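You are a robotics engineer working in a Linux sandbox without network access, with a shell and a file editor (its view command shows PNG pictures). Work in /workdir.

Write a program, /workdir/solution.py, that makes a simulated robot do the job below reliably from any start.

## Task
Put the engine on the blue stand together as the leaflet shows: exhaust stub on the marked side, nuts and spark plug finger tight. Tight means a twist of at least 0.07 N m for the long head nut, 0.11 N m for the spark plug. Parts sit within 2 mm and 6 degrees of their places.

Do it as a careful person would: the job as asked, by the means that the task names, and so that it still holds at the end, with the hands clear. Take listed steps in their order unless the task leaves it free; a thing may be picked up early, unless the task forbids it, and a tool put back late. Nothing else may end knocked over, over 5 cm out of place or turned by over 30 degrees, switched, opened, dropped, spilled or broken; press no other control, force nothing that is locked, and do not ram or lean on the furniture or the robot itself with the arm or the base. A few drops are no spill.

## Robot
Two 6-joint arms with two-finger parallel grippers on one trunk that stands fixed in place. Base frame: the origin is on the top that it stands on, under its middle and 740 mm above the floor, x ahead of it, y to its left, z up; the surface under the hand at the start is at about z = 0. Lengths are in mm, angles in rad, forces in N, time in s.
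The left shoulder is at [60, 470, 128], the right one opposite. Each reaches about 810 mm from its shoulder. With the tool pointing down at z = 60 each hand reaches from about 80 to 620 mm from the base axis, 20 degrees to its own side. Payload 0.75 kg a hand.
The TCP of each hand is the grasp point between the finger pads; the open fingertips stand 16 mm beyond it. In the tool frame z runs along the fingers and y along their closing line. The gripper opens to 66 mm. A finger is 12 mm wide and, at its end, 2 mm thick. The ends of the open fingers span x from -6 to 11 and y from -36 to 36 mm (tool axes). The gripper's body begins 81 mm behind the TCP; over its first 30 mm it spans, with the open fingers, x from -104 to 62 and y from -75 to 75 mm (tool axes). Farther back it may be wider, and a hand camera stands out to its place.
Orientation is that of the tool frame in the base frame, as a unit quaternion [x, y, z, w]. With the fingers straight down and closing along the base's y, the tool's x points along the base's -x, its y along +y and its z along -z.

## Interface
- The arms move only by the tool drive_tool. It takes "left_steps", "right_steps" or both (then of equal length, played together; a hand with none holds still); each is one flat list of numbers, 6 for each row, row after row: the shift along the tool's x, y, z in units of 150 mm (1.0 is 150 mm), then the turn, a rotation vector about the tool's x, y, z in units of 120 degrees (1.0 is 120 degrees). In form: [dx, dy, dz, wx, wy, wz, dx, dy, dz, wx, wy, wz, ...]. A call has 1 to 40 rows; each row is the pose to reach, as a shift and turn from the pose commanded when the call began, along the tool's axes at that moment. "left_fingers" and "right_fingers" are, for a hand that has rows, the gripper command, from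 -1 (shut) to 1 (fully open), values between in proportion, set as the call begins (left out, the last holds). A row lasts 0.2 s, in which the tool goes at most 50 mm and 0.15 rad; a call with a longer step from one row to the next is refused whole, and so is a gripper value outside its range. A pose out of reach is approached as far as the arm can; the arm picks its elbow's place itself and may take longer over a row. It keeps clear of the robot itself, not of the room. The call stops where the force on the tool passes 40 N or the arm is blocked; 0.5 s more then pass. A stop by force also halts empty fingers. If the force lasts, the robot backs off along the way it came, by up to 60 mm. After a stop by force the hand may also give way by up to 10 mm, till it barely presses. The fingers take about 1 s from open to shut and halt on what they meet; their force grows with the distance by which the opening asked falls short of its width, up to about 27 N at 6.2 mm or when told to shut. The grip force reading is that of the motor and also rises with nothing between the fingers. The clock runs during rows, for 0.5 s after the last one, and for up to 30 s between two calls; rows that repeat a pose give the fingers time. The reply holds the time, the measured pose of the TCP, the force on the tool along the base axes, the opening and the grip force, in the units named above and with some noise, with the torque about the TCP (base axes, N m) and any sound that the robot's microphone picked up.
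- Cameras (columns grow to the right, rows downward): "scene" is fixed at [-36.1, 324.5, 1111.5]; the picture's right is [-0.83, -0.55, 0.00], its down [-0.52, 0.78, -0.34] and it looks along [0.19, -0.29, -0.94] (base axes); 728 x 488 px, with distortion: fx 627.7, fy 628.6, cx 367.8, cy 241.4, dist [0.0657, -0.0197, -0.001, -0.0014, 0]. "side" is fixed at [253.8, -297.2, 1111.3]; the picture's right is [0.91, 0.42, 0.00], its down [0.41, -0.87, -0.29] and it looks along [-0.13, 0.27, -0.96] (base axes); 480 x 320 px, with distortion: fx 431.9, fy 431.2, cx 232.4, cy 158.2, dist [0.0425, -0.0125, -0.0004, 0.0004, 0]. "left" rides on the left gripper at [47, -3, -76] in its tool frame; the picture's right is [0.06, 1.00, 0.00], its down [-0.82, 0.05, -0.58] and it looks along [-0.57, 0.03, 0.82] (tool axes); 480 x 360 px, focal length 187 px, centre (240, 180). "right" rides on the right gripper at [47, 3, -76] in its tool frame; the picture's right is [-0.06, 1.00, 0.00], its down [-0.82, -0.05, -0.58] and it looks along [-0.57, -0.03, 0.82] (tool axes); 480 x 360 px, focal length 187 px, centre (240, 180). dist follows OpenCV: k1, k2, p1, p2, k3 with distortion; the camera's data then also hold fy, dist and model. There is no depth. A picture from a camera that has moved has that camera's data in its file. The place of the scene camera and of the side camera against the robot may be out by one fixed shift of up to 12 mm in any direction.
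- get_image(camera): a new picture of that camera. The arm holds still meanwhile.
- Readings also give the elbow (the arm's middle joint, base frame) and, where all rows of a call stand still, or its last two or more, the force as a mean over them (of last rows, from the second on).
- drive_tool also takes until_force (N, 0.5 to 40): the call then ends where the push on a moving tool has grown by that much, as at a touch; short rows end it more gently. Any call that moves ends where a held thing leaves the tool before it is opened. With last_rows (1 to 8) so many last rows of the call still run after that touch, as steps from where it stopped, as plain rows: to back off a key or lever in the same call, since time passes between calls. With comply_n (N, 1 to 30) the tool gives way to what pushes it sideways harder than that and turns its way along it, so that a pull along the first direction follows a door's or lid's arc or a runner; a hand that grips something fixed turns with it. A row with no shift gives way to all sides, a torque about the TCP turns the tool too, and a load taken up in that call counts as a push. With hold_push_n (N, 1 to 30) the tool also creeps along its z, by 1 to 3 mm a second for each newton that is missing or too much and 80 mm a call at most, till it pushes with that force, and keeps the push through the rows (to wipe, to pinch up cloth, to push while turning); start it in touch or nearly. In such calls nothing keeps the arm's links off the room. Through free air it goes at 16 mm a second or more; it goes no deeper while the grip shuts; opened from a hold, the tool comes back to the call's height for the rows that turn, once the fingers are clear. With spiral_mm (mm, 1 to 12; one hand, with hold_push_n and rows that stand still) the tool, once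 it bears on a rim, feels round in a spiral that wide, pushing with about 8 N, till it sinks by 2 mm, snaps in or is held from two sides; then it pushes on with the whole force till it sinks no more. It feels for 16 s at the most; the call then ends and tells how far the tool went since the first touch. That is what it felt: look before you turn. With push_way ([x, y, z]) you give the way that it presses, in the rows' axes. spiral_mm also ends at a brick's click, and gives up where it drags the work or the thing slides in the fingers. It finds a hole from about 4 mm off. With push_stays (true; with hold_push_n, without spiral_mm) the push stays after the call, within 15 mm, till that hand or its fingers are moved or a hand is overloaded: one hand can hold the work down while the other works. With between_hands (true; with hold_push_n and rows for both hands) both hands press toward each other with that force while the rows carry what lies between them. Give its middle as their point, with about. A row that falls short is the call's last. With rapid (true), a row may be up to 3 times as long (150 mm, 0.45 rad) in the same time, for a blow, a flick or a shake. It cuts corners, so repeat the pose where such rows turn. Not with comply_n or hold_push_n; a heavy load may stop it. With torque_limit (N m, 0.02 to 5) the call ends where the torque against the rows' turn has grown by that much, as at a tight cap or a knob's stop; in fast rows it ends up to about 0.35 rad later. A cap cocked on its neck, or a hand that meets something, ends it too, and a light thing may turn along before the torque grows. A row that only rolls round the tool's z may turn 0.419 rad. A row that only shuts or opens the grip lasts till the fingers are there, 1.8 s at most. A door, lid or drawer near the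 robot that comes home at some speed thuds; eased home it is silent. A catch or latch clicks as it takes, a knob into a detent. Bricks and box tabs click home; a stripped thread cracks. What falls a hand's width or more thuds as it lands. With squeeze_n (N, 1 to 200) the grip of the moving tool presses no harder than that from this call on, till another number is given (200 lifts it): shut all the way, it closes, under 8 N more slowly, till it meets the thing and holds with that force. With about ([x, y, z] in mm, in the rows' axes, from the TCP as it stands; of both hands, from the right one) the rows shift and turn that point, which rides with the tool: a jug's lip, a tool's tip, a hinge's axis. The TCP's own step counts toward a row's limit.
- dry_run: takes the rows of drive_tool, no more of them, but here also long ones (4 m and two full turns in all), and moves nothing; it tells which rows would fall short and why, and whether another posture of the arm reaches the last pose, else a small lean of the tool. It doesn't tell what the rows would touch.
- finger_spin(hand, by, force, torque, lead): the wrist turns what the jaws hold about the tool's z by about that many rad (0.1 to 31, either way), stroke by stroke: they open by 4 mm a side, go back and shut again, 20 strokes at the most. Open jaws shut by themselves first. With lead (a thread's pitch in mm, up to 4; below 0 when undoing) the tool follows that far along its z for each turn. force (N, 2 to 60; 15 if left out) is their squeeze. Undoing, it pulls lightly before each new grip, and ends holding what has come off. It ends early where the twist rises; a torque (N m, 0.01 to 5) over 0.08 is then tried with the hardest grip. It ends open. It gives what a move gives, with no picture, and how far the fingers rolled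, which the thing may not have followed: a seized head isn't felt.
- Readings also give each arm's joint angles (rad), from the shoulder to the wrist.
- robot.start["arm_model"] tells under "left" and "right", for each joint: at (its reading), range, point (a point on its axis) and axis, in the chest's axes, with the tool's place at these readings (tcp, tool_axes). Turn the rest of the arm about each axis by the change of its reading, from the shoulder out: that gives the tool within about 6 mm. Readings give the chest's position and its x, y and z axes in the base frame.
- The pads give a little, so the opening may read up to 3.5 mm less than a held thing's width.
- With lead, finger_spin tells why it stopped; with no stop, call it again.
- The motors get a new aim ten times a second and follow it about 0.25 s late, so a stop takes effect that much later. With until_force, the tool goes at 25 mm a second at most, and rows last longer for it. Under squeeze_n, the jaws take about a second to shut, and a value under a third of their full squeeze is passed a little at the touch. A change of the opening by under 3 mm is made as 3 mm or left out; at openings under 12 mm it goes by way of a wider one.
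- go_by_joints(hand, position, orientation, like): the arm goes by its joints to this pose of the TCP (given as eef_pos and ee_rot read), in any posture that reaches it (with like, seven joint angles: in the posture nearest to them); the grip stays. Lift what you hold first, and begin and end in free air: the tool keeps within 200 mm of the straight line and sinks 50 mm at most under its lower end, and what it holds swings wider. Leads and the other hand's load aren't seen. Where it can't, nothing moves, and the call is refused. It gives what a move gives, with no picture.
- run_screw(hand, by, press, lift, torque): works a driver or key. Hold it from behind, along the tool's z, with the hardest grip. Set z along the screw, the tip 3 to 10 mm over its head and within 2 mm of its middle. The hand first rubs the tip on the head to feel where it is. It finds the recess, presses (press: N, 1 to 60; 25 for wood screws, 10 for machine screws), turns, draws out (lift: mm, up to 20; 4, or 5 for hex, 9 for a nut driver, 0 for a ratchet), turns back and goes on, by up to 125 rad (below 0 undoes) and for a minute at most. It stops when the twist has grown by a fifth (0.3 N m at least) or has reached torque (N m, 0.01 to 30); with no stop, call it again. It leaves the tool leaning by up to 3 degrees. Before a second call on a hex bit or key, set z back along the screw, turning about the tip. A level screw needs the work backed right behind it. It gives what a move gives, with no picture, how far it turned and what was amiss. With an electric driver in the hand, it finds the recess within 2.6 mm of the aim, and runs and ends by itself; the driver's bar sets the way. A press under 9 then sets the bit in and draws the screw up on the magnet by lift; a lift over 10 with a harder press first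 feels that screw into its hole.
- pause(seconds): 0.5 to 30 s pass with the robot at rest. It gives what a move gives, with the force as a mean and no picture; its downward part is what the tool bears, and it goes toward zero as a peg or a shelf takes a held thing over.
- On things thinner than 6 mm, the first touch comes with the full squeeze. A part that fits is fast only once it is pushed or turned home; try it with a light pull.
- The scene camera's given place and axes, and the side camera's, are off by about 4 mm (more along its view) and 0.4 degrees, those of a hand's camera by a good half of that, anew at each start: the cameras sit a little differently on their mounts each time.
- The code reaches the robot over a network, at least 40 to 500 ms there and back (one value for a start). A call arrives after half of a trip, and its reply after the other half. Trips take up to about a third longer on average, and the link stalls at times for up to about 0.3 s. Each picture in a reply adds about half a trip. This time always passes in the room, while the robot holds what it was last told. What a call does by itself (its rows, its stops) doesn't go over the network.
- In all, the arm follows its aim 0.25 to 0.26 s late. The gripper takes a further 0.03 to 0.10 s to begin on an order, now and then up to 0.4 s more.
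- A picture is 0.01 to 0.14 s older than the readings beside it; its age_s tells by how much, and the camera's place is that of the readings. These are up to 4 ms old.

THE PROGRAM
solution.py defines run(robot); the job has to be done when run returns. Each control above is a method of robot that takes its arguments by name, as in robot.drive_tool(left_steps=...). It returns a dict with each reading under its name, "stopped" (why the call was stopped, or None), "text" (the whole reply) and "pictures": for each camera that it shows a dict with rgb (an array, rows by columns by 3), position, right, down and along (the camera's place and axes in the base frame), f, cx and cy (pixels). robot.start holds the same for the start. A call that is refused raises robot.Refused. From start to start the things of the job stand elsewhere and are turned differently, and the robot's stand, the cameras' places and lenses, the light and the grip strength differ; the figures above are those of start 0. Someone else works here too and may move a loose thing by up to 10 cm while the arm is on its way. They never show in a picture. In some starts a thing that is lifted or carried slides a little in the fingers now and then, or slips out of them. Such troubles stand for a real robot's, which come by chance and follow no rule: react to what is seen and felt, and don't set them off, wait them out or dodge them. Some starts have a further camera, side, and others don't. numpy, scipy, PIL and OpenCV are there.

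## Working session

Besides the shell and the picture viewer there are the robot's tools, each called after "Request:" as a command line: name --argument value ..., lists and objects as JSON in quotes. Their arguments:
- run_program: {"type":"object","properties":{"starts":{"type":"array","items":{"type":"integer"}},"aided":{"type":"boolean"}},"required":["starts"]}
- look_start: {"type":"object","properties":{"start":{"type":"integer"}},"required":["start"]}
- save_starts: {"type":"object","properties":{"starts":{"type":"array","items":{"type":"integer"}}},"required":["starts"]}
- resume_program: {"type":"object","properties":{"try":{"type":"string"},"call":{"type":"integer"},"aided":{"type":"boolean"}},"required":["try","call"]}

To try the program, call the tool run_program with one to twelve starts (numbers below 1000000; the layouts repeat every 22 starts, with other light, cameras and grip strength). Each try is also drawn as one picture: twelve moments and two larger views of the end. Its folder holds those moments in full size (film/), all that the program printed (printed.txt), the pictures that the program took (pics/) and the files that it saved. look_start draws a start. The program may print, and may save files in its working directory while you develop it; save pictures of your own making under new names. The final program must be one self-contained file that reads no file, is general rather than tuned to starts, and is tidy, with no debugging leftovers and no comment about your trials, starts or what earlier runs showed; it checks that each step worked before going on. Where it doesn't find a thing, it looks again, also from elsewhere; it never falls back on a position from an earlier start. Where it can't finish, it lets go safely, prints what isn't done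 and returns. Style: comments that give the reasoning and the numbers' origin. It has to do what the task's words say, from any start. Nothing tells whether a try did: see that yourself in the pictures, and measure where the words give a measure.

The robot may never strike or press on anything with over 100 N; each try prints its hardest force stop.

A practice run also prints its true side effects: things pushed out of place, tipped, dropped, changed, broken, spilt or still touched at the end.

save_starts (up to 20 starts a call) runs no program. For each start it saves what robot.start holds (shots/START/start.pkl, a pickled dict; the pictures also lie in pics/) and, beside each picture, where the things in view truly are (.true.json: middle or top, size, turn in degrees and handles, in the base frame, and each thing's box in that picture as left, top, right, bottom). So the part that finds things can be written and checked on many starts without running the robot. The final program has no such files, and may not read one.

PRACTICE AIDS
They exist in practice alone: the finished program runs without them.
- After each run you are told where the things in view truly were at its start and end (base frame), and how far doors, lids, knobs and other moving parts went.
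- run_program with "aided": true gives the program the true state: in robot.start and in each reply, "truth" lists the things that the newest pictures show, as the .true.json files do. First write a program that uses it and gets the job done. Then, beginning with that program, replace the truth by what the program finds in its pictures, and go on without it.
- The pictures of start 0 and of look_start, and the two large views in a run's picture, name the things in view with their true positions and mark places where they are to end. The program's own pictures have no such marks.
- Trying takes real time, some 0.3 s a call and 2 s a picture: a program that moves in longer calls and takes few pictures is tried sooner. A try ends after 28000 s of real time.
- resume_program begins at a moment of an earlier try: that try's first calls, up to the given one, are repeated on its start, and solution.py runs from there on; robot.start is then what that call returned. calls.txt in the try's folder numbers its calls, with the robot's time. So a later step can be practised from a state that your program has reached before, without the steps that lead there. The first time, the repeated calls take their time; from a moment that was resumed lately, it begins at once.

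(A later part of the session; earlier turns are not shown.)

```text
== trouble Trouble('no hand reaches both the nut and its place') call 690   File "solution.py", line 1828, in work
    action(what)
    ~~~~~~^^^^^^
  File "solution.py", line 1962, in g
    return f(self, what)
  File "solution.py", line 1787, in fit
    raise Trouble(f'no hand reaches both the {seat.kind} and its place')

   #693 t1259 l fingers 27.9 -> 28.0 force 0.0 moved [ 0.2 -0.2  0.1]
== mark fit nut 13 call 693 t 1258.8 real 2275 cpu 234 15:03:23
Could not put on a nut: no hand reaches both the nut and its place.
== trouble Trouble('no hand reaches both the nut and its place') call 693   File "solution.py", line 1828, in work
    action(what)
    ~~~~~~^^^^^^
  File "solution.py", line 1962, in g
    return f(self, what)
  File "solution.py", line 1787, in fit
    raise Trouble(f'no hand reaches both the {seat.kind} and its place')

   #696 t1261 l fingers 36.0 -> 36.1 force 0.0 moved [ 0.7 -1.9 -2.8]
== mark fit nut 13 call 696 t 1260.7 real 2280 cpu 234 15:03:28
Could not put on a nut: no hand reaches both the nut and its place.
== trouble Trouble('no hand reaches both the nut and its place') call 696   File "solution.py", line 1828, in work
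    action(what)
    ~~~~~~^^^^^^
  File "solution.py", line 1962, in g
    return f(self, what)
  File "solution.py", line 1787, in fit
    raise Trouble(f'no hand reaches both the {seat.kind} and its place')

   #699 t1262 l fingers 44.1 -> 44.0 force 0.1 moved [-0.6  1.8  2.9]
   #700 t1267 l n17 by [ 79.6 482.   54.8] miss [ 1.1 -1.1 -3.8] dq [ 0.44  0.41  0.42 -0.23 -0.14  0.37] F [ 2.5 -0.4  2.3]
Not done: put on a nut; tighten a nut; put on a plug; tighten a plug.
calls 700 robot s 1266.9 real s 2289 cpu 235 rss 223

start 16: the program ran to its end; ended at 291 s after 127 calls; force stops 0; side effects: none; picture: runs/027_start16/film.png
truly, at the start (base frame, mm): dowel sleeve middle [169.0, -213.0, 20.0], turned -77.0 degrees; dowel sleeve middle [181.0, -262.0, 20.0], turned -77.0 degrees; base gasket middle [48.0, 248.0, 22.0], turned -85.0 degrees; cylinder middle [188.0, 129.0, 39.0], turned -57.0 degrees; head gasket middle [57.0, 144.0, 22.0], turned -85.0 degrees; cylinder head middle [247.0, 282.0, 11.0], turned -99.0 degrees; head washer middle [218.0, -202.0, 22.0], turned -77.0 degrees; head washer middle [229.0, -250.0, 22.0], turned -77.0 degrees; head washer middle [241.0, -299.0, 22.0], turned -77.0 degrees; head washer middle [252.0, -348.0, 22.0], turned -77.0 degrees; long head nut middle [267.0, -190.0, 22.0], turned -77.0 degrees; long head nut middle [278.0, -239.0, 22.0], turned -77.0 degrees; long head nut middle [289.0, -288.0, 22.0], turned -77.0 degrees; long head nut middle [301.0, -336.0, 22.0], turned -77.0 degrees; spark plug middle [200.0, -345.0, 52.0], turned -77.0 degrees; engine parts board middle [240.0, -274.0, 14.0], turned -77.0 degrees
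truly, at the end (base frame, mm): dowel sleeve middle [224.0, -104.0, 120.0], turned -135.0 degrees; base gasket middle [201.0, -80.0, 119.0], turned 0.0 degrees; cylinder middle [188.0, 129.0, 39.0], turned -57.0 degrees; head gasket middle [57.0, 144.0, 22.0], turned -85.0 degrees; cylinder head middle [247.0, 282.0, 11.0], turned -99.0 degrees; head washer middle [217.0, -204.0, 22.0], turned -76.0 degrees; head washer middle [229.0, -253.0, 22.0], turned -76.0 degrees; head washer middle [241.0, -301.0, 22.0], turned -76.0 degrees; head washer middle [253.0, -350.0, 22.0], turned -76.0 degrees; long head nut middle [265.0, -192.0, 22.0], turned -76.0 degrees; long head nut middle [277.0, -241.0, 22.0], turned -76.0 degrees; long head nut middle [289.0, -289.0, 22.0], turned -76.0 degrees; long head nut middle [301.0, -338.0, 22.0], turned -76.0 degrees; spark plug middle [201.0, -347.0, 52.0], turned -76.0 degrees; engine parts board middle [240.0, -276.0, 14.0], turned -76.0 degrees
   raise Lost(self.name) from None

   #115 t276 l fingers 20.0 -> 20.0 force 0.0 moved [ 0.4 -0.8  0.5]
   #116 t278 l n4 by [ 0.02 -0.02 29.99] miss [ 1.08 -0.48 -4.59] dq [-0.04 -0.13  1.12 -0.1  -1.05 -0.13] F [-2.5  6.1 -2.7]
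== mark fit base gasket 2 call 116 t 278.2 real 695 cpu 102 14:36:16
Could not put on a base gasket: no hand reaches both the base gasket and its place.
== trouble Trouble('no hand reaches both the base gasket and its place') call 116   File "solution.py", line 1828, in work
    action(what)
    ~~~~~~^^^^^^
  File "solution.py", line 1962, in g
    return f(self, what)
  File "solution.py", line 1787, in fit
    raise Trouble(f'no hand reaches both the {seat.kind} and its place')

   #119 t280 l fingers 28.0 -> 28.1 force 0.0 moved [ 0.3 -0.1  0.7]
   #120 t282 l n2 by [ 0.01 -0.01 10.  ] miss [ 1.39 -0.39 -5.  ] dq [ 0.01  0.03  0.85 -0.34 -0.72  0.12] F [-2.4  5.8 -2.4]
== mark fit base gasket 2 call 120 t 281.7 real 700 cpu 102 14:36:21
Could not put on a base gasket: no hand reaches both the base gasket and its place.
== trouble Trouble('no hand reaches both the base gasket and its place') call 120   File "solution.py", line 1828, in work
    action(what)
    ~~~~~~^^^^^^
  File "solution.py", line 1962, in g
    return f(self, what)
  File "solution.py", line 1787, in fit
    raise Trouble(f'no hand reaches both the {seat.kind} and its place')

   #123 t284 l fingers 36.1 -> 35.9 force 0.2 moved [-0.3 -0.2  1.7]
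== mark fit base gasket 2 call 123 t 283.7 real 703 cpu 102 14:36:24
Could not put on a base gasket: no hand reaches both the base gasket and its place.
== trouble Trouble('no hand reaches both the base gasket and its place') call 123   File "solution.py", line 1828, in work
    action(what)
    ~~~~~~^^^^^^
  File "solution.py", line 1962, in g
    return f(self, what)
  File "solution.py", line 1787, in fit
    raise Trouble(f'no hand reaches both the {seat.kind} and its place')

   #126 t286 l fingers 43.9 -> 44.0 force 0.0 moved [-0.6 -0.5 -0.7]
   #127 t291 l n19 by [ 71.4 549.8  86.4] miss [ 0.4  1.2 -1.7] dq [-0.   -0.14  0.48 -0.38 -0.45 -0.04] F [1.7 0.1 2.1]
Not done: put on a base gasket; put on a cylinder; put on a head gasket; put on a head; put on a washer; put on a washer; put on a washer; put on a washer; put on a nut; put on a nut; put on a nut; put on a nut; tighten a nut; tighten a nut; tighten a nut; tighten a nut; put on a plug; tighten a plug.
calls 127 robot s 290.6 real s 712 cpu 102 rss 223

start 17: the program ran to its end; ended at 1365 s after 824 calls; force stops 0; side effects: none; picture: runs/027_start17/film.png
truly, at the start (base frame, mm): dowel sleeve middle [104.0, -152.0, 20.0], turned -125.0 degrees; dowel sleeve middle [75.0, -193.0, 20.0], turned -125.0 degrees; base gasket middle [41.0, 304.0, 22.0], turned -83.0 degrees; cylinder middle [202.0, 238.0, 39.0], turned -102.0 degrees; head gasket middle [53.0, 200.0, 22.0], turned -83.0 degrees; cylinder head middle [185.0, 339.0, 11.0], turned -89.0 degrees; head washer middle [145.0, -181.0, 22.0], turned -125.0 degrees; head washer middle [116.0, -222.0, 22.0], turned -125.0 degrees; head washer middle [87.0, -263.0, 22.0], turned -125.0 degrees; head washer middle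 [58.0, -304.0, 22.0], turned -125.0 degrees; long head nut middle [186.0, -210.0, 22.0], turned -125.0 degrees; long head nut middle [157.0, -251.0, 22.0], turned -125.0 degrees; long head nut middle [128.0, -292.0, 22.0], turned -125.0 degrees; long head nut middle [99.0, -333.0, 22.0], turned -125.0 degrees; spark plug middle [26.0, -263.0, 52.0], turned -125.0 degrees; engine leaflet middle [427.0, 209.0, 133.0], turned -79.0 degrees
truly, at the end (base frame, mm): cylinder middle [195.0, 20.0, 148.0], turned -90.0 degrees; cylinder head middle [199.0, 19.0, 199.0], turned -90.0 degrees; head washer middle [176.0, -4.0, 211.0], turned -161.0 degrees; head washer middle [177.0, 44.0, 211.0], turned 149.0 degrees; head washer middle [224.0, -4.0, 211.0], turned 122.0 degrees; long head nut middle [224.0, 44.0, 221.0], turned 160.0 degrees; long head nut middle [176.0, -4.0, 221.0], turned 112.0 degrees; long head nut middle [176.0, 44.0, 221.0], turned 92.0 degrees; long head nut middle [224.0, -4.0, 221.0], turned 145.0 degrees; spark plug middle [199.0, 19.0, 234.0], turned -135.0 degrees; engine leaflet middle [427.0, 209.0, 133.0], turned -79.0 degrees; engine parts board middle [105.0, -246.0, 14.0], turned -125.0 degrees
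imit': 0.099} stopped in row 3 (left hand): the torque grew by the amount asked; the commanded pose is now the measured one | 
   stroke 5 twist 0.24 width 19.5 True
   #803 t1342 l fingers 31.0 -> 30.6 force 0.2 moved [-0. -0. -0.]
   #804 see l crankcase 0.79 moved [-0.02 -0.12  0.05 -0.02 -0.   -0.02]
   #804 see l cylinder 0.00 moved [0. 0. 0. 0. 0. 0.]
   #804 see l head 0.73 moved [ 0.04  0.01 -0.04 -0.   -0.   -0.01]
   #804 see l plug 10 0.69 moved [ 0.02 -0.05  0.15  0.02 -0.01 -1.57]
   #806 see l crankcase 0.78 moved [ 0.01 -0.02  0.01 -0.   -0.   -0.  ]
   #806 see l cylinder 0.00 moved [0. 0. 0. 0. 0. 0.]
   #806 see l head 0.72 moved [ 0.   -0.   -0.02 -0.   -0.   -0.  ]
   #806 see l plug 10 0.69 moved [ 0.04 -0.02  0.1   0.01 -0.04 -0.02]
   centre [-3.75 -0.03  0.17] askew 0.7 height 0.77
   #807 t1345 l n1 by [ 2.51  2.89 -0.14] miss [-0.01 -0.89 -2.96] dq [ 0.05  0.22  0.22 -0.04 -0.27  0.63] F [ 0.5 -6.6  1.9]
   #808 see l crankcase 0.80 moved [-0.06 -0.04  0.02 -0.01  0.01 -0.01]
   #808 see l cylinder 0.00 moved [0. 0. 0. 0. 0. 0.]
   #808 see l head 0.72 moved [-0.03  0.06  0.    0.   -0.    0.01]
   #808 see l plug 10 0.68 moved [ 0.02 -0.   -0.06 -0.02 -0.04  0.07]
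   centre [-0.69  0.58 -2.91] askew 0.9 height 0.71
   #809 t1347 l n1 by [0.05 0.9  2.91] miss [0.15 0.6  0.89] dq [-0.01 -0.06 -0.07 -0.07  0.17  0.27] F [ 0.3  0.8 -2.4]
   #810 see l crankcase 0.73 moved [-0.08  0.18 -0.07  0.04  0.02  0.  ]
   #810 see l cylinder 0.00 moved [0. 0. 0. 0. 0. 0.]
   #810 see l head 0.72 moved [ 0.02 -0.08 -0.01 -0.01  0.   -0.01]
   #810 see l plug 10 0.70 moved [0.05 0.02 0.02 0.04 0.13 0.01]
   centre [ 0.67 -0.09  0.92] askew 0.3 height 0.74
   #816 t1353 l fingers 0.0 -> 19.5 force 32.8 moved [-0.2 -0.1  0.1]
   tighten idle 0.039 [0.2  0.22 0.19 0.21] 19.7
   #821 t1357 l fingers 31.0 -> 30.7 force 0.0 moved [-0.1  0.3  0.1]
   #822 see l crankcase 0.82 moved [-0.15 -0.27  0.12 -0.05  0.01 -0.03]
   #822 see l cylinder 0.00 moved [0. 0. 0. 0. 0. 0.]
   #822 see l head 0.74 moved [ 0.    0.05 -0.05 -0.    0.   -0.02]
   #822 see l plug 10 0.69 moved [ 0.01 -0.04  0.11 -0.04 -0.03 -1.19]
   twist 0.206 height 0.83
   #823 t1360 l n8 by [-4.17 -4.02 29.52] miss [0.67 1.22 0.88] dq [-0.17 -0.17  0.09  0.14  0.12  0.06] F [-1.3  6.1 -3.7]
   #824 t1365 l n16 by [101.1 456.1  62.8] miss [-9.   1.2 -4.1] dq [-0.21 -1.74  2.32 -0.13 -0.35 -0.26] F [2.5 0.  3.1]
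The engine is together.
calls 824 robot s 1364.6 real s 2672 cpu 254 rss 223

start 18: the program ran to its end; ended at 1839 s after 859 calls; force stops 0; side effects: none; picture: runs/027_start18/film.png
truly, at the start (base frame, mm): dowel sleeve middle [207.0, -320.0, 20.0], turned -81.0 degrees; dowel sleeve middle [215.0, -370.0, 20.0], turned -81.0 degrees; base gasket middle [74.0, 254.0, 22.0], turned -101.0 degrees; cylinder middle [204.0, 148.0, 39.0], turned -88.0 degrees; head gasket middle [55.0, 151.0, 22.0], turned -101.0 degrees; cylinder head middle [274.0, 255.0, 11.0], turned -70.0 degrees; head washer middle [256.0, -312.0, 22.0], turned -81.0 degrees; head washer middle [264.0, -361.0, 22.0], turned -81.0 degrees; head washer middle [272.0, -411.0, 22.0], turned -81.0 degrees; head washer middle [280.0, -460.0, 22.0], turned -81.0 degrees; long head nut middle [305.0, -304.0, 22.0], turned -81.0 degrees; long head nut middle [313.0, -353.0, 22.0], turned -81.0 degrees; long head nut middle [322.0, -403.0, 22.0], turned -81.0 degrees; long head nut middle [330.0, -452.0, 22.0], turned -81.0 degrees; spark plug middle [229.0, -453.0, 52.0], turned -81.0 degrees; engine parts board middle [273.0, -385.0, 14.0], turned -81.0 degrees
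truly, at the end (base frame, mm): cylinder middle [195.0, -80.0, 148.0], turned -90.0 degrees; cylinder head middle [200.0, -80.0, 199.0], turned 89.0 degrees; long head nut middle [224.0, -56.0, 221.0], turned -50.0 degrees; long head nut middle [176.0, -104.0, 221.0], turned -37.0 degrees; long head nut middle [176.0, -56.0, 221.0], turned -54.0 degrees; long head nut middle [224.0, -104.0, 221.0], turned -69.0 degrees; spark plug middle [200.0, -80.0, 234.0], turned -137.0 degrees; engine parts board middle [265.0, -387.0, 14.0], turned -80.0 degrees; engine leaflet middle [459.0, 187.0, 133.0], turned -91.0 degrees
 row 17 (right hand): the torque grew by the amount asked; the commanded pose is now the measured one | 
   stroke 153 twist 0.26 width 19.5 True
   #836 t1797 r fingers 31.0 -> 30.5 force 0.0 moved [-0.1 -0.1  0. ]
   #837 see r crankcase 0.80 moved [-0.28 -1.05 -0.22 -0.19  0.06 -0.05]
   #837 see r cylinder 0.00 moved [0. 0. 0. 0. 0. 0.]
   #837 see r head 0.73 moved [ 0.16  0.03  0.11  0.01 -0.03 -0.14]
   #837 see r plug 10 0.58 moved [ 0.23 -0.13 -0.35  0.12  0.8  -1.95]
   #839 see r crankcase 0.83 moved [ 0.01 -0.18  0.   -0.03 -0.   -0.01]
   #839 see r cylinder 0.00 moved [0. 0. 0. 0. 0. 0.]
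   #839 see r head 0.67 moved [ 0.36 -0.4  -0.03 -0.07 -0.07 -0.12]
   #839 see r plug 10 0.71 moved [-0.13 -0.06 -0.19  0.03 -0.31  0.21]
   centre [-2.22  0.21  2.51] askew -0.5 height -0.40
   #840 t1804 r n1 by [-1.22 -1.96 -2.51] miss [ 0.42  0.56 -2.09] dq [-0.03  0.38 -0.12  0.    0.12 -0.73] F [1.5 4.1 1. ]
   #841 see r crankcase 0.57 moved [ 0.03 -0.09 -0.01 -0.02 -0.01 -0.01]
   #841 see r cylinder 0.00 moved [0. 0. 0. 0. 0. 0.]
   #841 see r head 0.66 moved [ 0.    0.06 -0.03  0.01 -0.   -0.05]
   #841 see r plug 10 0.71 moved [-0.07 -0.1   0.13 -0.07 -0.1   0.31]
   centre [-0.62 -0.03 -2.23] askew 0.4 height -0.30
   #842 t1806 r n1 by [-0.45 -0.52  2.19] miss [-0.05 -0.08 -0.19] dq [-0.03 -0.05  0.11  0.07 -0.09 -0.14] F [2.1 3.3 0.2]
   #843 see r crankcase 0.88 moved [ 0.01 -0.    0.   -0.   -0.    0.  ]
   #843 see r cylinder 0.00 moved [0. 0. 0. 0. 0. 0.]
   #843 see r head 0.66 moved [ 0.24  0.07 -0.18  0.01 -0.02 -0.01]
   #843 see r plug 10 0.72 moved [-0.06 -0.1   0.02 -0.03 -0.17  0.05]
   centre [ 0.32 -0.23 -0.07] askew 0.1 height -0.24
   #849 t1816 r fingers 0.0 -> 19.5 force 33.0 moved [-0.3  0.5  0.2]
   tighten idle 0.038 [0.18 0.2  0.22 0.27] 19.5
   #854 t1822 r fingers 31.0 -> 30.5 force 0.0 moved [-0.4  0.1 -0.2]
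   #855 see r crankcase 0.86 moved [ 0.08 -0.34 -0.04 -0.06 -0.01 -0.02]
   #855 see r cylinder 0.00 moved [0. 0. 0. 0. 0. 0.]
   #855 see r head 0.70 moved [ 0.25 -0.1   0.11 -0.01 -0.07 -0.12]
   #855 see r plug 10 0.70 moved [ 0.02 -0.04  0.07 -0.1  -0.06 -3.48]
   twist 0.215 height -0.18
   #856 t1827 r n9 by [ 3.94  3.88 34.88] miss [-0.84 -0.68  0.62] dq [ 0.17 -0.06 -0.02 -0.2   0.23  0.09] F [-1.8 -3.3 -1.4]
   #859 t1838 r n42 by [  77.7 -303.8   51.4] miss [ 0.9 -2.5  1.8] dq [-0.33  0.11 -0.45 -0.39  0.35 -0.34] F [1.5 0.8 1.6]
The engine is together.
calls 859 robot s 1838.5 real s 3324 cpu 279 rss 223

start 20: the program ran to its end; ended at 1718 s after 991 calls; force stops 14, the hardest at 63 N; side effects: none; picture: runs/027_start20/film.png
truly, at the start (base frame, mm): base gasket middle [67.0, 271.0, 22.0], turned -105.0 degrees; cylinder middle [190.0, 260.0, 39.0], turned -92.0 degrees; head gasket middle [40.0, 171.0, 22.0], turned -105.0 degrees; cylinder head middle [217.0, 395.0, 11.0], turned -104.0 degrees; head washer middle [175.0, -196.0, 22.0], turned -55.0 degrees; head washer middle [232.0, -278.0, 22.0], turned -55.0 degrees; long head nut middle [188.0, -126.0, 22.0], turned -55.0 degrees; long head nut middle [216.0, -167.0, 22.0], turned -55.0 degrees; long head nut middle [245.0, -209.0, 22.0], turned -55.0 degrees; long head nut middle [273.0, -250.0, 22.0], turned -55.0 degrees; spark plug middle [182.0, -294.0, 52.0], turned -55.0 degrees; engine leaflet middle [420.0, 313.0, 133.0], turned -95.0 degrees; engine parts board middle [193.0, -214.0, 14.0], turned -55.0 degrees
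truly, at the end (base frame, mm): cylinder middle [195.0, 20.0, 148.0], turned -90.0 degrees; cylinder head middle [199.0, 20.0, 199.0], turned -90.0 degrees; head washer middle [223.0, 44.0, 211.0], turned -113.0 degrees; head washer middle [176.0, -3.0, 211.0], turned -70.0 degrees; head washer middle [175.0, 44.0, 211.0], turned -100.0 degrees; long head nut middle [224.0, -4.0, 221.0], turned -78.0 degrees; long head nut middle [176.0, -4.0, 221.0], turned 138.0 degrees; long head nut middle [224.0, 44.0, 221.0], turned 87.0 degrees; long head nut middle [176.0, 44.0, 221.0], turned 37.0 degrees; spark plug middle [199.0, 20.0, 234.0], turned -142.0 degrees; engine leaflet middle [420.0, 313.0, 133.0], turned -95.0 degrees; engine parts board middle [194.0, -211.0, 14.0], turned -56.0 degrees
ose is now the measured one | stops so far: 14, the hardest at 63 N
   stroke 19 twist 0.21 width 19.5 True
   #962 t1685 l fingers 31.0 -> 30.6 force 0.1 moved [0.4 0.1 0.1]
   #963 see l crankcase 0.73 moved [-0.1   0.08 -0.03  0.02  0.01 -0.01]
   #963 see l cylinder 0.00 moved [0. 0. 0. 0. 0. 0.]
   #963 see l head 0.63 moved [-0.14 -0.13  0.11 -0.    0.02 -0.05]
   #963 see l plug 10 0.56 moved [ 0.02 -0.1  -0.07  0.14  0.01  0.33]
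   #965 see l crankcase 0.72 moved [ 0.04 -0.01  0.01 -0.   -0.01 -0.01]
   #965 see l cylinder 0.00 moved [0. 0. 0. 0. 0. 0.]
   #965 see l head 0.63 moved [ 0.02 -0.03 -0.06 -0.    0.   -0.01]
   #965 see l plug 10 0.56 moved [ 0.01 -0.02 -0.02 -0.04  0.01 -0.2 ]
   centre [-3.5   0.16  1.37] askew 0.4 height 0.87
   #966 t1689 l n1 by [ 2.61  2.43 -1.38] miss [ 0.39 -0.73 -3.62] dq [-0.01  0.23  0.33 -0.01 -0.35  0.36] F [ 2.3 -5.9  2.4]
   #967 see l crankcase 0.73 moved [-0.03 -0.11  0.04 -0.02  0.   -0.02]
   #967 see l cylinder 0.00 moved [0. 0. 0. 0. 0. 0.]
   #967 see l head 0.65 moved [ 0.13 -0.02 -0.13 -0.   -0.01 -0.02]
   #967 see l plug 10 0.58 moved [ 0.04 -0.02 -0.11  0.05  0.06  0.17]
   centre [ 0.04  0.73 -3.44] askew 0.6 height 0.79
   #968 t1690 l n1 by [-0.47  0.52  3.43] miss [-0.13  1.08  1.77] dq [-0.01 -0.19 -0.05 -0.04  0.24  0.24] F [ 0.8  0.  -1.2]
   #969 see l crankcase 0.70 moved [ 0.04  0.08 -0.03  0.02 -0.01  0.  ]
   #969 see l cylinder 0.00 moved [0. 0. 0. 0. 0. 0.]
   #969 see l head 0.65 moved [-0.01 -0.1   0.01 -0.01  0.   -0.01]
   #969 see l plug 10 0.58 moved [ 0.03 -0.07 -0.    0.07 -0.02 -0.01]
   centre [ 0.63 -0.72  1.77] askew 0.2 height 0.79
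   #975 t1697 l fingers 0.0 -> 11.0 force 32.9 moved [-0.3  0.5  0. ]
   tighten idle 0.035 [0.11 0.08 0.09 0.03 0.04 0.06 0.07 0.1  0.15 0.13 0.17 0.19] 10.7
   #988 t1711 l fingers 31.0 -> 30.7 force 0.0 moved [-1.   1.2  0.2]
   #989 see l crankcase 0.90 moved [-0.11  0.59 -0.22  0.12  0.03  0.03]
   #989 see l cylinder 0.00 moved [0. 0. 0. 0. 0. 0.]
   #989 see l head 0.62 moved [-0.15 -0.18  0.23  0.01  0.01 -0.05]
   #989 see l plug 10 0.56 moved [ 0.05 -0.12  0.08  0.28 -0.09  6.75]
   twist 0.162 height 0.83
   #990 t1714 l n7 by [-3.88 -3.15 27.23] miss [-0.82 -0.65  1.47] dq [ 0.08  0.2  -0.65  0.09  0.34  0.11] F [-1.6  6.8 -3.9]
   #991 t1718 l n16 by [100.8 453.3  51.8] miss [-5.1 -3.6  0.3] dq [ 0.95 -0.9   0.7  -0.1   0.2   1.15] F [ 3.1 -0.7  2.1]
The engine is together.
calls 991 robot s 1718.2 real s 3396 cpu 305 rss 223

start 21: the program ran to its end; ended at 1464 s after 861 calls; force stops 0; side effects: none; picture: runs/027_start21/film.png
truly, at the start (base frame, mm): dowel sleeve middle [211.0, -186.0, 20.0], turned -89.0 degrees; dowel sleeve middle [212.0, -236.0, 20.0], turned -89.0 degrees; base gasket middle [18.0, 238.0, 22.0], turned -70.0 degrees; cylinder middle [256.0, 152.0, 39.0], turned -56.0 degrees; head gasket middle [53.0, 141.0, 22.0], turned -70.0 degrees; cylinder head middle [245.0, 317.0, 11.0], turned -107.0 degrees; head washer middle [261.0, -185.0, 22.0], turned -89.0 degrees; head washer middle [262.0, -235.0, 22.0], turned -89.0 degrees; head washer middle [263.0, -285.0, 22.0], turned -89.0 degrees; head washer middle [263.0, -335.0, 22.0], turned -89.0 degrees; long head nut middle [311.0, -184.0, 22.0], turned -89.0 degrees; long head nut middle [312.0, -234.0, 22.0], turned -89.0 degrees; long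 head nut middle [313.0, -284.0, 22.0], turned -89.0 degrees; long head nut middle [313.0, -334.0, 22.0], turned -89.0 degrees; spark plug middle [213.0, -321.0, 52.0], turned -89.0 degrees; engine parts board middle [267.0, -260.0, 14.0], turned -89.0 degrees
truly, at the end (base frame, mm): cylinder middle [195.0, 20.0, 148.0], turned -90.0 degrees; cylinder head middle [199.0, 20.0, 199.0], turned -90.0 degrees; head washer middle [223.0, 44.0, 211.0], turned -170.0 degrees; head washer middle [176.0, -3.0, 211.0], turned -101.0 degrees; head washer middle [176.0, 44.0, 211.0], turned -153.0 degrees; long head nut middle [224.0, 44.0, 221.0], turned 161.0 degrees; long head nut middle [176.0, -4.0, 221.0], turned -150.0 degrees; long head nut middle [176.0, 44.0, 221.0], turned -70.0 degrees; long head nut middle [224.0, -4.0, 221.0], turned 157.0 degrees; spark plug middle [199.0, 20.0, 234.0], turned 159.0 degrees; engine parts board middle [263.0, -264.0, 14.0], turned -89.0 degrees; engine leaflet middle [489.0, 256.0, 133.0], turned -100.0 degrees
ew by the amount asked; the commanded pose is now the measured one | 
   stroke 22 twist 0.20 width 19.9 True
   #832 t1432 l fingers 31.0 -> 30.8 force 0.0 moved [-0.3 -0.3  0.1]
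   #833 see l crankcase 0.83 moved [-0.3   0.03  0.    0.01  0.04 -0.04]
   #833 see l cylinder 0.00 moved [0. 0. 0. 0. 0. 0.]
   #833 see l head 0.73 moved [ 0.08 -0.13 -0.06  0.    0.   -0.05]
   #833 see l plug 10 0.71 moved [ 0.12 -0.01 -0.06 -0.01  0.2  -0.33]
   #835 see l crankcase 0.83 moved [ 0.04  0.02 -0.    0.01 -0.01 -0.01]
   #835 see l cylinder 0.00 moved [0. 0. 0. 0. 0. 0.]
   #835 see l head 0.73 moved [ 0.02  0.03  0.01  0.   -0.   -0.02]
   #835 see l plug 10 0.71 moved [ 0.04 -0.01  0.04  0.    0.    0.27]
   centre [-4.4  -0.03  0.3 ] askew -0.1 height 0.72
   #836 t1436 l n2 by [ 3.27  2.79 -0.36] miss [ 0.13  1.11 -2.34] dq [-0.02 -0.07  0.57 -0.09 -0.16  0.5 ] F [ 3.2 -6.2  2. ]
   #837 see l crankcase 0.80 moved [-0.1  -0.03  0.01 -0.01  0.02 -0.01]
   #837 see l cylinder 0.00 moved [0. 0. 0. 0. 0. 0.]
   #837 see l head 0.73 moved [-0.07 -0.    0.09  0.    0.   -0.02]
   #837 see l plug 10 0.75 moved [ 0.08 -0.02 -0.03  0.02 -0.03  0.19]
   centre [ 0.9 -0.6 -2.4] askew 0.8 height 0.68
   #838 t1437 l n1 by [-0.21 -1.01  2.42] miss [ 0.71 -0.59  1.08] dq [-0.02 -0.04 -0.15 -0.1  -0.14  0.22] F [ 0.1 -1.  -1.5]
   #839 see l crankcase 0.80 moved [ 0.   -0.01  0.01 -0.   -0.   -0.01]
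   #839 see l cylinder 0.00 moved [0. 0. 0. 0. 0. 0.]
   #839 see l head 0.71 moved [ 0.01  0.01 -0.06 -0.    0.01 -0.02]
   #839 see l plug 10 0.71 moved [ 0.04  0.01 -0.05 -0.    0.01 -0.02]
   centre [0.14 1.06 1.18] askew 0.2 height 0.65
   #845 t1444 l fingers 0.0 -> 19.9 force 26.5 moved [-2.   1.1  0.1]
   tighten idle 0.036 [0.16 0.09 0.08 0.16 0.07 0.07 0.12 0.14 0.14 0.2  0.17 0.19] 10.9
   #858 t1457 l fingers 31.0 -> 30.8 force 0.0 moved [ 2.2 -1.6 -0.1]
   #859 see l crankcase 0.84 moved [-0.23  0.12 -0.02  0.02  0.03 -0.01]
   #859 see l cylinder 0.00 moved [0. 0. 0. 0. 0. 0.]
   #859 see l head 0.76 moved [ 0.06  0.02 -0.08  0.   -0.   -0.07]
   #859 see l plug 10 0.70 moved [ 0.12 -0.04 -0.01  0.11  0.11 10.24]
   twist 0.176 height 0.63
   #860 t1460 l n7 by [-1.46  1.43 27.85] miss [-0.04 -0.43  0.35] dq [ 0.02  0.1  -0.23 -0.01  0.07 -0.14] F [-1.   2.4 -1.7]
   #861 t1464 l n16 by [105.8 448.5  48.4] miss [-3.8  1.8 -2.4] dq [-0.14 -0.68  1.06 -0.36 -0.15  0.09] F [ 2.1 -1.1  2. ]
The engine is together.
calls 861 robot s 1464.4 real s 2836 cpu 265 rss 223

start 41: the program ran to its end; ended at 204 s after 101 calls; force stops 0; side effects: none; picture: runs/027_start41/film.png
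truly, at the start (base frame, mm): base gasket middle [17.0, 272.0, 22.0], turned -98.0 degrees; cylinder middle [165.0, 184.0, 39.0], turned -82.0 degrees; head gasket middle [2.0, 169.0, 22.0], turned -98.0 degrees; cylinder head middle [201.0, 296.0, 11.0], turned -95.0 degrees; head washer middle [75.0, -153.0, 22.0], turned -123.0 degrees; head washer middle [48.0, -195.0, 22.0], turned -123.0 degrees; head washer middle [21.0, -237.0, 22.0], turned -123.0 degrees; head washer middle [-6.0, -279.0, 22.0], turned -123.0 degrees; long head nut middle [118.0, -180.0, 22.0], turned -123.0 degrees; long head nut middle [91.0, -222.0, 22.0], turned -123.0 degrees; long head nut middle [64.0, -264.0, 22.0], turned -123.0 degrees; long head nut middle [37.0, -306.0, 22.0], turned -123.0 degrees; spark plug middle [-39.0, -240.0, 52.0], turned -123.0 degrees; engine leaflet middle [399.0, 309.0, 133.0], turned -82.0 degrees; engine parts board middle [39.0, -219.0, 14.0], turned -123.0 degrees
truly, at the end (base frame, mm): base gasket middle [17.0, 272.0, 22.0], turned -98.0 degrees; cylinder middle [165.0, 184.0, 39.0], turned -82.0 degrees; head gasket middle [2.0, 169.0, 22.0], turned -98.0 degrees; cylinder head middle [201.0, 296.0, 11.0], turned -95.0 degrees; head washer middle [75.0, -154.0, 22.0], turned -122.0 degrees; head washer middle [48.0, -196.0, 22.0], turned -122.0 degrees; head washer middle [21.0, -239.0, 22.0], turned -122.0 degrees; head washer middle [-5.0, -281.0, 22.0], turned -122.0 degrees; long head nut middle [117.0, -181.0, 22.0], turned -122.0 degrees; long head nut middle [90.0, -223.0, 22.0], turned -122.0 degrees; long head nut middle [64.0, -265.0, 22.0], turned -122.0 degrees; long head nut middle [37.0, -308.0, 22.0], turned -122.0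 degrees; spark plug middle [-40.0, -241.0, 52.0], turned -123.0 degrees; engine leaflet middle [399.0, 309.0, 133.0], turned -82.0 degrees; engine parts board middle [39.0, -220.0, 14.0], turned -122.0 degrees
ine 1828, in work
    action(what)
    ~~~~~~^^^^^^
  File "solution.py", line 1962, in g
    return f(self, what)
  File "solution.py", line 1787, in fit
    raise Trouble(f'no hand reaches both the {seat.kind} and its place')

   #90 t193 r fingers 27.0 -> 27.0 force 0.1 moved [ 0.2 -0.2 -0.1]
   #91 t194 r n2 by [ 0.16 -0.03  9.99] miss [ 0.34 -0.07  2.51] dq [ 0.01 -0.06 -0.4  -0.16  0.31 -0.12] F [ 0.6 -0.1 -1. ]
== mark fit dowel 1 call 91 t 194.4 real 509 cpu 61 14:33:33
Could not put on a dowel: no hand reaches both the dowel and its place.
== trouble Trouble('no hand reaches both the dowel and its place') call 91   File "solution.py", line 1828, in work
    action(what)
    ~~~~~~^^^^^^
  File "solution.py", line 1962, in g
    return f(self, what)
  File "solution.py", line 1787, in fit
    raise Trouble(f'no hand reaches both the {seat.kind} and its place')

   #94 t196 r fingers 35.0 -> 35.0 force 0.1 moved [-0.6  0.   0.4]
== mark fit dowel 1 call 94 t 196.1 real 513 cpu 61 14:33:37
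Could not put on a dowel: no hand reaches both the dowel and its place.
== trouble Trouble('no hand reaches both the dowel and its place') call 94   File "solution.py", line 1828, in work
    action(what)
    ~~~~~~^^^^^^
  File "solution.py", line 1962, in g
    return f(self, what)
  File "solution.py", line 1787, in fit
    raise Trouble(f'no hand reaches both the {seat.kind} and its place')

   #97 t198 r fingers 43.0 -> 42.9 force 0.1 moved [ 0.5 -0.1  0.3]
== mark fit dowel 1 call 97 t 197.6 real 517 cpu 61 14:33:41
Could not put on a dowel: no hand reaches both the dowel and its place.
== trouble Trouble('no hand reaches both the dowel and its place') call 97   File "solution.py", line 1828, in work
    action(what)
    ~~~~~~^^^^^^
  File "solution.py", line 1962, in g
    return f(self, what)
  File "solution.py", line 1787, in fit
    raise Trouble(f'no hand reaches both the {seat.kind} and its place')

   #100 t199 r fingers 50.9 -> 50.9 force 0.1 moved [-0.7  0.2  0.6]
   #101 t204 r n19 by [ 183.2 -261.7   51.7] miss [0.6 0.2 1.1] dq [ 0.09 -0.02 -0.2  -0.16 -0.09 -0.19] F [ 0.   1.3 -2.6]
Not done: put on a dowel; put on a base gasket; put on a cylinder; put on a head gasket; put on a head; put on a washer; put on a washer; put on a washer; put on a washer; put on a nut; put on a nut; put on a nut; put on a nut; tighten a nut; tighten a nut; tighten a nut; tighten a nut; put on a plug; tighten a plug.
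calls 101 robot s 204.1 real s 526 cpu 61 rss 223

start 28: the program ran to its end; ended at 1379 s after 794 calls; force stops 0; side effects: none; picture: runs/027_start28/film.png
truly, at the start (base frame, mm): dowel sleeve middle [224.0, -121.0, 20.0], turned -119.0 degrees; dowel sleeve middle [200.0, -165.0, 20.0], turned -119.0 degrees; base gasket middle [47.0, 291.0, 22.0], turned -97.0 degrees; cylinder middle [221.0, 212.0, 39.0], turned -60.0 degrees; head gasket middle [35.0, 188.0, 22.0], turned -97.0 degrees; cylinder head middle [250.0, 377.0, 11.0], turned -110.0 degrees; head washer middle [268.0, -145.0, 22.0], turned -119.0 degrees; head washer middle [244.0, -189.0, 22.0], turned -119.0 degrees; head washer middle [220.0, -233.0, 22.0], turned -119.0 degrees; head washer middle [196.0, -277.0, 22.0], turned -119.0 degrees; long head nut middle [312.0, -169.0, 22.0], turned -119.0 degrees; long head nut middle [288.0, -213.0, 22.0], turned -119.0 degrees; long head nut middle [264.0, -257.0, 22.0], turned -119.0 degrees; long head nut middle [240.0, -301.0, 22.0], turned -119.0 degrees; spark plug middle [159.0, -240.0, 52.0], turned -119.0 degrees; engine parts board middle [236.0, -213.0, 14.0], turned -119.0 degrees
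truly, at the end (base frame, mm): cylinder middle [195.0, 20.0, 148.0], turned -90.0 degrees; cylinder head middle [200.0, 21.0, 199.0], turned 90.0 degrees; head washer middle [224.0, 44.0, 211.0], turned -153.0 degrees; head washer middle [176.0, -3.0, 211.0], turned -91.0 degrees; head washer middle [176.0, 44.0, 211.0], turned -130.0 degrees; head washer middle [224.0, -4.0, 211.0], turned 126.0 degrees; long head nut middle [224.0, 44.0, 221.0], turned 168.0 degrees; long head nut middle [176.0, -4.0, 221.0], turned -165.0 degrees; long head nut middle [176.0, 44.0, 221.0], turned 175.0 degrees; long head nut middle [224.0, -4.0, 221.0], turned 162.0 degrees; spark plug middle [200.0, 21.0, 234.0], turned 118.0 degrees; engine parts board middle [229.0, -219.0, 14.0], turned -117.0 degrees; engine leaflet middle [481.0, 248.0, 133.0], turned -80.0 degrees
t asked; the commanded pose is now the measured one | 
   stroke 55 twist 0.23 width 19.7 True
   #773 t1354 l fingers 31.0 -> 30.8 force 0.2 moved [ 0.1 -0.5 -0. ]
   #774 see l crankcase 0.93 moved [-0.04  0.12 -0.01  0.02  0.01  0.01]
   #774 see l cylinder 0.96 moved [ 0.02 -0.11  0.04  0.01  0.   -0.01]
   #774 see l head 0.61 moved [ 0.1   0.09 -0.13 -0.   -0.04 -0.05]
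   #774 see l plug 10 0.60 moved [ 0.26 -0.01 -0.2  -0.07  0.63 -0.96]
   #776 see l crankcase 0.74 moved [-0.5  -0.23  0.11 -0.04  0.06 -0.06]
   #776 see l cylinder 0.39 moved [0. 0. 0. 0. 0. 0.]
   #776 see l head 0.66 moved [ 0.11 -0.04 -0.14  0.01 -0.03 -0.04]
   #776 see l plug 10 0.68 moved [-0.13 -0.03 -0.14  0.28 -0.47  0.48]
   centre [-2.51  0.18 -0.85] askew -0.4 height 0.47
   #777 t1358 l n1 by [0.83 2.38 0.8 ] miss [-0.53 -0.18 -2.8 ] dq [ 0.11  0.32  0.04 -0.08  0.14  0.84] F [ 2.9 -6.1  1.7]
   #778 see l crankcase 0.78 moved [ 0.02 -0.04  0.02 -0.01 -0.01 -0.01]
   #778 see l cylinder 0.43 moved [ 0.02 -0.   -0.01  0.   -0.   -0.  ]
   #778 see l head 0.67 moved [ 0.03 -0.08 -0.07  0.   -0.01 -0.  ]
   #778 see l plug 10 0.64 moved [-0.06 -0.    0.06 -0.03 -0.11  0.08]
   centre [-0.25 -0.61 -2.87] askew 0.8 height 0.54
   #779 t1360 l n1 by [0.68 0.08 2.82] miss [ 0.82 -0.18 -0.12] dq [-0.19 -0.    0.04  0.25 -0.15 -0.48] F [-0.4 -0.5 -0.5]
   #780 see l crankcase 0.77 moved [-0.03  0.1  -0.03  0.02  0.01 -0.01]
   #780 see l cylinder 0.61 moved [ 0.01 -0.   -0.   -0.   -0.    0.  ]
   #780 see l head 0.70 moved [ 0.06 -0.2  -0.02 -0.01 -0.    0.  ]
   #780 see l plug 10 0.61 moved [-0.04 -0.05  0.07  0.01 -0.1  -0.01]
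   centre [-0.04  0.59 -0.17] askew -0.2 height 0.61
   #786 t1367 l fingers 0.0 -> 19.7 force 31.0 moved [-2.   1.8  0.3]
   tighten idle 0.025 [0.2  0.2  0.2  0.17] 19.7
   #791 t1372 l fingers 31.0 -> 30.8 force 0.2 moved [ 0.8 -0.8  0.1]
   #792 see l crankcase 0.77 moved [-0.19 -0.07  0.03 -0.01  0.02 -0.03]
   #792 see l cylinder 0.00 moved [0. 0. 0. 0. 0. 0.]
   #792 see l head 0.65 moved [ 0.11 -0.08  0.05 -0.   -0.01 -0.02]
   #792 see l plug 10 0.60 moved [ 0.04  0.    0.07 -0.05 -0.   -2.54]
   twist 0.190 height 0.67
   #793 t1375 l n8 by [-1.94 -2.5  30.38] miss [-0.56  1.4   1.32] dq [-0.06 -0.85  1.15  0.17 -0.74  0.43] F [-1.   5.5 -3.5]
   #794 t1379 l n15 by [ 99.9 443.2  47. ] miss [-1.8  2.2 -2.4] dq [-0.42 -0.39  0.82 -0.13 -0.31 -0.35] F [ 1.9 -0.6  2.4]
The engine is together.
calls 794 robot s 1378.9 real s 2749 cpu 259 rss 223

start 45: the program ran to its end; ended at 1458 s after 905 calls; force stops 0; side effects: none; picture: runs/027_start45/film.png
truly, at the start (base frame, mm): dowel sleeve middle [-5.0, -169.0, 20.0], turned -71.0 degrees; dowel sleeve middle [12.0, -216.0, 20.0], turned -71.0 degrees; base gasket middle [76.0, 259.0, 22.0], turned -107.0 degrees; cylinder middle [208.0, 195.0, 39.0], turned -75.0 degrees; head gasket middle [45.0, 160.0, 22.0], turned -107.0 degrees; cylinder head middle [242.0, 375.0, 11.0], turned -90.0 degrees; head washer middle [42.0, -152.0, 22.0], turned -71.0 degrees; head washer middle [59.0, -199.0, 22.0], turned -71.0 degrees; head washer middle [75.0, -246.0, 22.0], turned -71.0 degrees; head washer middle [92.0, -294.0, 22.0], turned -71.0 degrees; long head nut middle [90.0, -135.0, 22.0], turned -71.0 degrees; long head nut middle [106.0, -183.0, 22.0], turned -71.0 degrees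; long head nut middle [123.0, -230.0, 22.0], turned -71.0 degrees; long head nut middle [139.0, -277.0, 22.0], turned -71.0 degrees; spark plug middle [40.0, -296.0, 52.0], turned -71.0 degrees; engine leaflet middle [462.0, 282.0, 133.0], turned -105.0 degrees
truly, at the end (base frame, mm): cylinder middle [195.0, 20.0, 148.0], turned -90.0 degrees; cylinder head middle [200.0, 20.0, 199.0], turned -91.0 degrees; head washer middle [224.0, -3.0, 211.0], turned -116.0 degrees; head washer middle [224.0, 44.0, 211.0], turned -158.0 degrees; head washer middle [176.0, -3.0, 211.0], turned -178.0 degrees; long head nut middle [176.0, 44.0, 221.0], turned -113.0 degrees; long head nut middle [224.0, 44.0, 221.0], turned -103.0 degrees; long head nut middle [176.0, -4.0, 221.0], turned -175.0 degrees; long head nut middle [224.0, -4.0, 221.0], turned 168.0 degrees; spark plug middle [37.0, -301.0, 52.0], turned -70.0 degrees; engine leaflet middle [462.0, 282.0, 133.0], turned -105.0 degrees; engine parts board middle [68.0, -227.0, 14.0], turned -71.0 degrees
F [-1.  -0.7 -2.4]
   #888 t1434 r n2 by [-0.04  0.26 12.11] miss [ 5.44 -0.16  9.69] dq [-1.23 -1.33 -1.33 -0.76  2.51  1.05] F [-2.1  0.8 -1.3]
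   #889 see r board+ 0.67 moved [ 0.19  0.2   0.05  0.06  0.03 -0.  ]
   #889 see r plug 10 0.57 moved [ 0.02  0.02 -0.01  0.01  0.01  0.02]
   #890 t1437 r n8 by [-22.7    2.73 -45.07] miss [ 5.5  -1.13  9.87] dq [-1.44 -2.11 -0.99 -1.61  2.69  1.74] F [0.2 1.  2. ]
   #891 see r board+ 0.67 moved [-0.47 -0.37 -0.12 -0.02 -0.02  0.19]
   #891 see r plug 10 0.60 moved [ 0.02  0.03 -0.01 -0.01 -0.01  0.02]
take miss [ -4.62   0.45 -10.58]
   #892 t1439 r n1 by [ 5.59 -1.02  4.06] miss [ 4.71 -1.78 10.04] dq [-1.56 -1.6  -1.   -1.19  2.94  1.12] F [-0.2 -0.5 -2.3]
   #893 t1440 r n2 by [-0.03  0.28 12.11] miss [4.23 0.72 9.59] dq [-0.83 -1.38 -1.26 -0.49  2.32  1.24] F [-1.5  0.4 -2.5]
   #894 see r board+ 0.69 moved [ 0.04  0.18  0.06  0.08  0.05 -0.19]
   #894 see r plug 10 0.60 moved [ 0.02  0.01  0.    0.   -0.    0.01]
   #895 t1443 r n8 by [-20.37   3.11 -45.78] miss [ 6.37 -1.51  9.98] dq [-1.9  -2.04 -0.96 -1.66  2.82  1.31] F [ 0.7 -0.5  1.3]
   #896 see r board+ 0.66 moved [-0.1   0.05  0.13 -0.04  0.03  0.03]
   #896 see r plug 10 0.59 moved [ 0.02  0.04  0.01 -0.02 -0.01  0.01]
take miss [ -4.19   0.49 -10.93]
   #897 t1445 r n1 by [ 5.59 -1.04  4.05] miss [ 5.81 -0.46 10.05] dq [-1.33 -1.35 -1.4  -1.23  2.93  1.3 ] F [-1.4  0.5 -3.1]
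   #898 t1446 r n2 by [-0.04  0.26 12.11] miss [ 5.74 -0.56 11.59] dq [-1.3  -1.55 -1.56 -0.93  3.06  1.27] F [-0.4 -0.6 -2.4]
   #899 see r board+ 0.68 moved [ 0.14 -0.06  0.03  0.04  0.04 -0.  ]
   #899 see r plug 10 0.60 moved [ 0.04  0.03 -0.06  0.01  0.01  0.03]
Could not put on a plug: the fingers did not get round the plug.
== trouble Trouble('the fingers did not get round the plug') call 899   File "solution.py", line 1790, in fit
    Fitting(plan).run()
    ~~~~~~~~~~~~~~~~~^^
  File "solution.py", line 1582, in run
    self.take()
    ~~~~~~~~~^^
  File "solution.py", line 1430, in take
    raise Trouble(f'the fingers did not get round the {self.part}')

   #902 t1448 r fingers 39.2 -> 39.0 force 0.0 moved [ 0.9 -0.4  0.6]
   #903 t1450 r n4 by [-0.09  0.58 30.3 ] miss [ 6.19 -0.58 11.4 ] dq [-1.25 -0.96 -1.9  -0.6   2.75  0.95] F [-0.3  0.7 -2.2]
   #905 t1458 r n31 by [217.7 -93.1 184.3] miss [ 7.2  0.8 11.8] dq [-0.52  2.04 -4.16  0.25  2.17 -1.57] F [-0.7  0.1 -2. ]
Not done: put on a plug; tighten a plug.
calls 905 robot s 1457.7 real s 2805 cpu 286 rss 232

start 34: the program ran to its end; ended at 1363 s after 795 calls; force stops 0; side effects: none; picture: runs/027_start34/film.png
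truly, at the start (base frame, mm): dowel sleeve middle [103.0, -118.0, 20.0], turned -74.0 degrees; dowel sleeve middle [116.0, -166.0, 20.0], turned -74.0 degrees; base gasket middle [15.0, 292.0, 22.0], turned -92.0 degrees; cylinder middle [256.0, 237.0, 39.0], turned -85.0 degrees; head gasket middle [12.0, 188.0, 22.0], turned -92.0 degrees; cylinder head middle [246.0, 357.0, 11.0], turned -68.0 degrees; head washer middle [151.0, -104.0, 22.0], turned -74.0 degrees; head washer middle [165.0, -152.0, 22.0], turned -74.0 degrees; head washer middle [178.0, -200.0, 22.0], turned -74.0 degrees; head washer middle [192.0, -249.0, 22.0], turned -74.0 degrees; long head nut middle [199.0, -91.0, 22.0], turned -74.0 degrees; long head nut middle [213.0, -139.0, 22.0], turned -74.0 degrees; long head nut middle [226.0, -187.0, 22.0], turned -74.0 degrees; long head nut middle [240.0, -235.0, 22.0], turned -74.0 degrees; spark plug middle [140.0, -248.0, 52.0], turned -74.0 degrees; engine parts board middle [176.0, -175.0, 14.0], turned -74.0 degrees
truly, at the end (base frame, mm): cylinder middle [195.0, 20.0, 148.0], turned -90.0 degrees; cylinder head middle [201.0, 20.0, 199.0], turned -90.0 degrees; head washer middle [176.0, -3.0, 211.0], turned -113.0 degrees; head washer middle [176.0, 45.0, 211.0], turned -143.0 degrees; head washer middle [224.0, -4.0, 211.0], turned 156.0 degrees; long head nut middle [176.0, 44.0, 221.0], turned -143.0 degrees; long head nut middle [224.0, 44.0, 221.0], turned 167.0 degrees; long head nut middle [176.0, -4.0, 221.0], turned -159.0 degrees; long head nut middle [224.0, -4.0, 221.0], turned -152.0 degrees; spark plug middle [201.0, 20.0, 234.0], turned 152.0 degrees; engine parts board middle [172.0, -179.0, 14.0], turned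 -74.0 degrees; engine leaflet middle [478.0, 212.0, 133.0], turned -88.0 degrees
.3  0.1]
   #773 see l crankcase 0.78 moved [ 0.26 -0.25  0.1  -0.05 -0.05  0.  ]
   #773 see l cylinder 0.00 moved [0. 0. 0. 0. 0. 0.]
   #773 see l head 0.69 moved [ 0.2   0.04 -0.37 -0.    0.01 -0.02]
   #773 see l plug 10 0.64 moved [ 0.01  0.05  0.06 -0.05 -0.1   0.41]
   centre [0.16 0.72 0.96] askew -1.6 height 0.94
   #774 t1337 l fingers 0.0 -> 19.9 force 26.8 moved [-0.4  0.5  0.1]
   #775 drive_tool: {'torque_limit': 0.099} stopped in row 3 (left hand): the torque grew by the amount asked; the commanded pose is now the measured one | 
   stroke 13 twist 0.21 width 19.6 True
   #776 t1339 l fingers 31.0 -> 30.8 force 0.1 moved [-0.5 -0.2 -0. ]
   #777 see l crankcase 0.77 moved [ 0.23 -0.25  0.1  -0.05 -0.04 -0.  ]
   #777 see l cylinder 0.00 moved [0. 0. 0. 0. 0. 0.]
   #777 see l head 0.66 moved [-0.05 -0.19  0.1   0.    0.01 -0.05]
   #777 see l plug 10 0.65 moved [ 0.08 -0.01 -0.11  0.06  0.25 -1.33]
   #779 see l crankcase 0.78 moved [-0.09  0.09 -0.05  0.02  0.02 -0.01]
   #779 see l cylinder 0.00 moved [0. 0. 0. 0. 0. 0.]
   #779 see l head 0.69 moved [-0.02 -0.03  0.05 -0.    0.   -0.03]
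   #779 see l plug 10 0.66 moved [ 0.    0.    0.03  0.02 -0.11 -0.25]
   centre [-3.29  0.41  0.97] askew 0.5 height 0.84
   #780 t1343 l n1 by [ 2.27  2.46 -0.94] miss [-0.07 -0.26 -2.16] dq [-0.01  0.22  0.07  0.08  0.    0.42] F [ 1.1 -6.   2.2]
   #781 see l crankcase 0.73 moved [ 0.09  0.16 -0.05  0.03 -0.01  0.  ]
   #781 see l cylinder 0.00 moved [0. 0. 0. 0. 0. 0.]
   #781 see l head 0.66 moved [ 0.05  0.06 -0.02  0.01 -0.01 -0.02]
   #781 see l plug 10 0.68 moved [ 0.01 -0.01 -0.11 -0.08 -0.04  0.15]
   centre [-0.34  0.09 -1.96] askew 0.6 height 0.76
   #787 t1350 l fingers 0.0 -> 19.6 force 26.8 moved [ 0.3 -0.3  0.1]
   tighten idle 0.033 [0.17 0.2  0.19 0.21] 19.6
   #792 t1355 l fingers 31.0 -> 30.8 force 0.0 moved [ 0.3  0.2 -0. ]
   #793 see l crankcase 0.71 moved [-0.14  0.17 -0.06  0.04  0.02 -0.02]
   #793 see l cylinder 0.00 moved [0. 0. 0. 0. 0. 0.]
   #793 see l head 0.64 moved [-0.09  0.02  0.29  0.02 -0.01 -0.07]
   #793 see l plug 10 0.69 moved [ 0.07 -0.02  0.01  0.08  0.08 -2.52]
   twist 0.193 height 0.76
   #794 t1358 l n10 by [-4.25 -3.2  36.26] miss [ 0.55  0.5  -0.76] dq [ 0.04 -0.39  0.81 -0.31 -0.58  0.21] F [-1.6  6.  -3.2]
   #795 t1362 l n16 by [100.5 453.2  54.2] miss [-3.8 -1.2  0.2] dq [ 0.48 -0.74  0.59 -0.23  0.04  0.52] F [1.9 0.1 1.7]
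The engine is together.
calls 795 robot s 1362.5 real s 2574 cpu 254 rss 223
```

```bash
cd /workdir
cp -r src /tmp/src_027
for s in 10 13 15 16 17 18 20 21 41 28 45 34; do echo "== $s: $(grep -c '^wiggle' runs/027_start$s/printed.txt) wiggles"; grep -h "^Could\|^replan\|thud\|left the tool\|crack" runs/027_start$s/printed.txt | grep -v "no hand reaches" | cut -c1-150 | uniq | head -8; done
```

```text
== 10: 5 wiggles
== 13: 3 wiggles
== 15: 3 wiggles
replan [ 0.98 -0.16  1.34 -1.32 -6.65  0.03] 7.299999999999997
   #681 drive_tool: {'left_fingers': -0.3939393939393939} None | heard: thud
   #686 drive_tool: {'left_fingers': -1.0} stopped in row 1 (left hand): the held thing left the tool; the commanded pose is now the measured one | 
Could not tighten a nut: the nut is not where it was.
== 16: 0 wiggles
   #112 drive_tool: {} stopped in row 5 (left hand): the held thing left the tool; the commanded pose is now the measured one | 
Could not put on a base gasket: the base gasket is not where it was.
== 17: 5 wiggles
== 18: 4 wiggles
replan [ 3.36  0.11 -1.1   1.29 -5.91  3.46] 0.0
== 20: 26 wiggles
Could not put on a cylinder: the cylinder is not where it was.
Could not put on a plug: the plug did not go on.
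== 21: 4 wiggles
== 41: 1 wiggles
Could not put on a dowel: the dowel is not where it was.
== 28: 3 wiggles
== 45: 0 wiggles
Could not put on a cylinder: the cylinder is not where it was.
Could not put on a plug: the fingers did not get round the plug.
== 34: 1 wiggles
```

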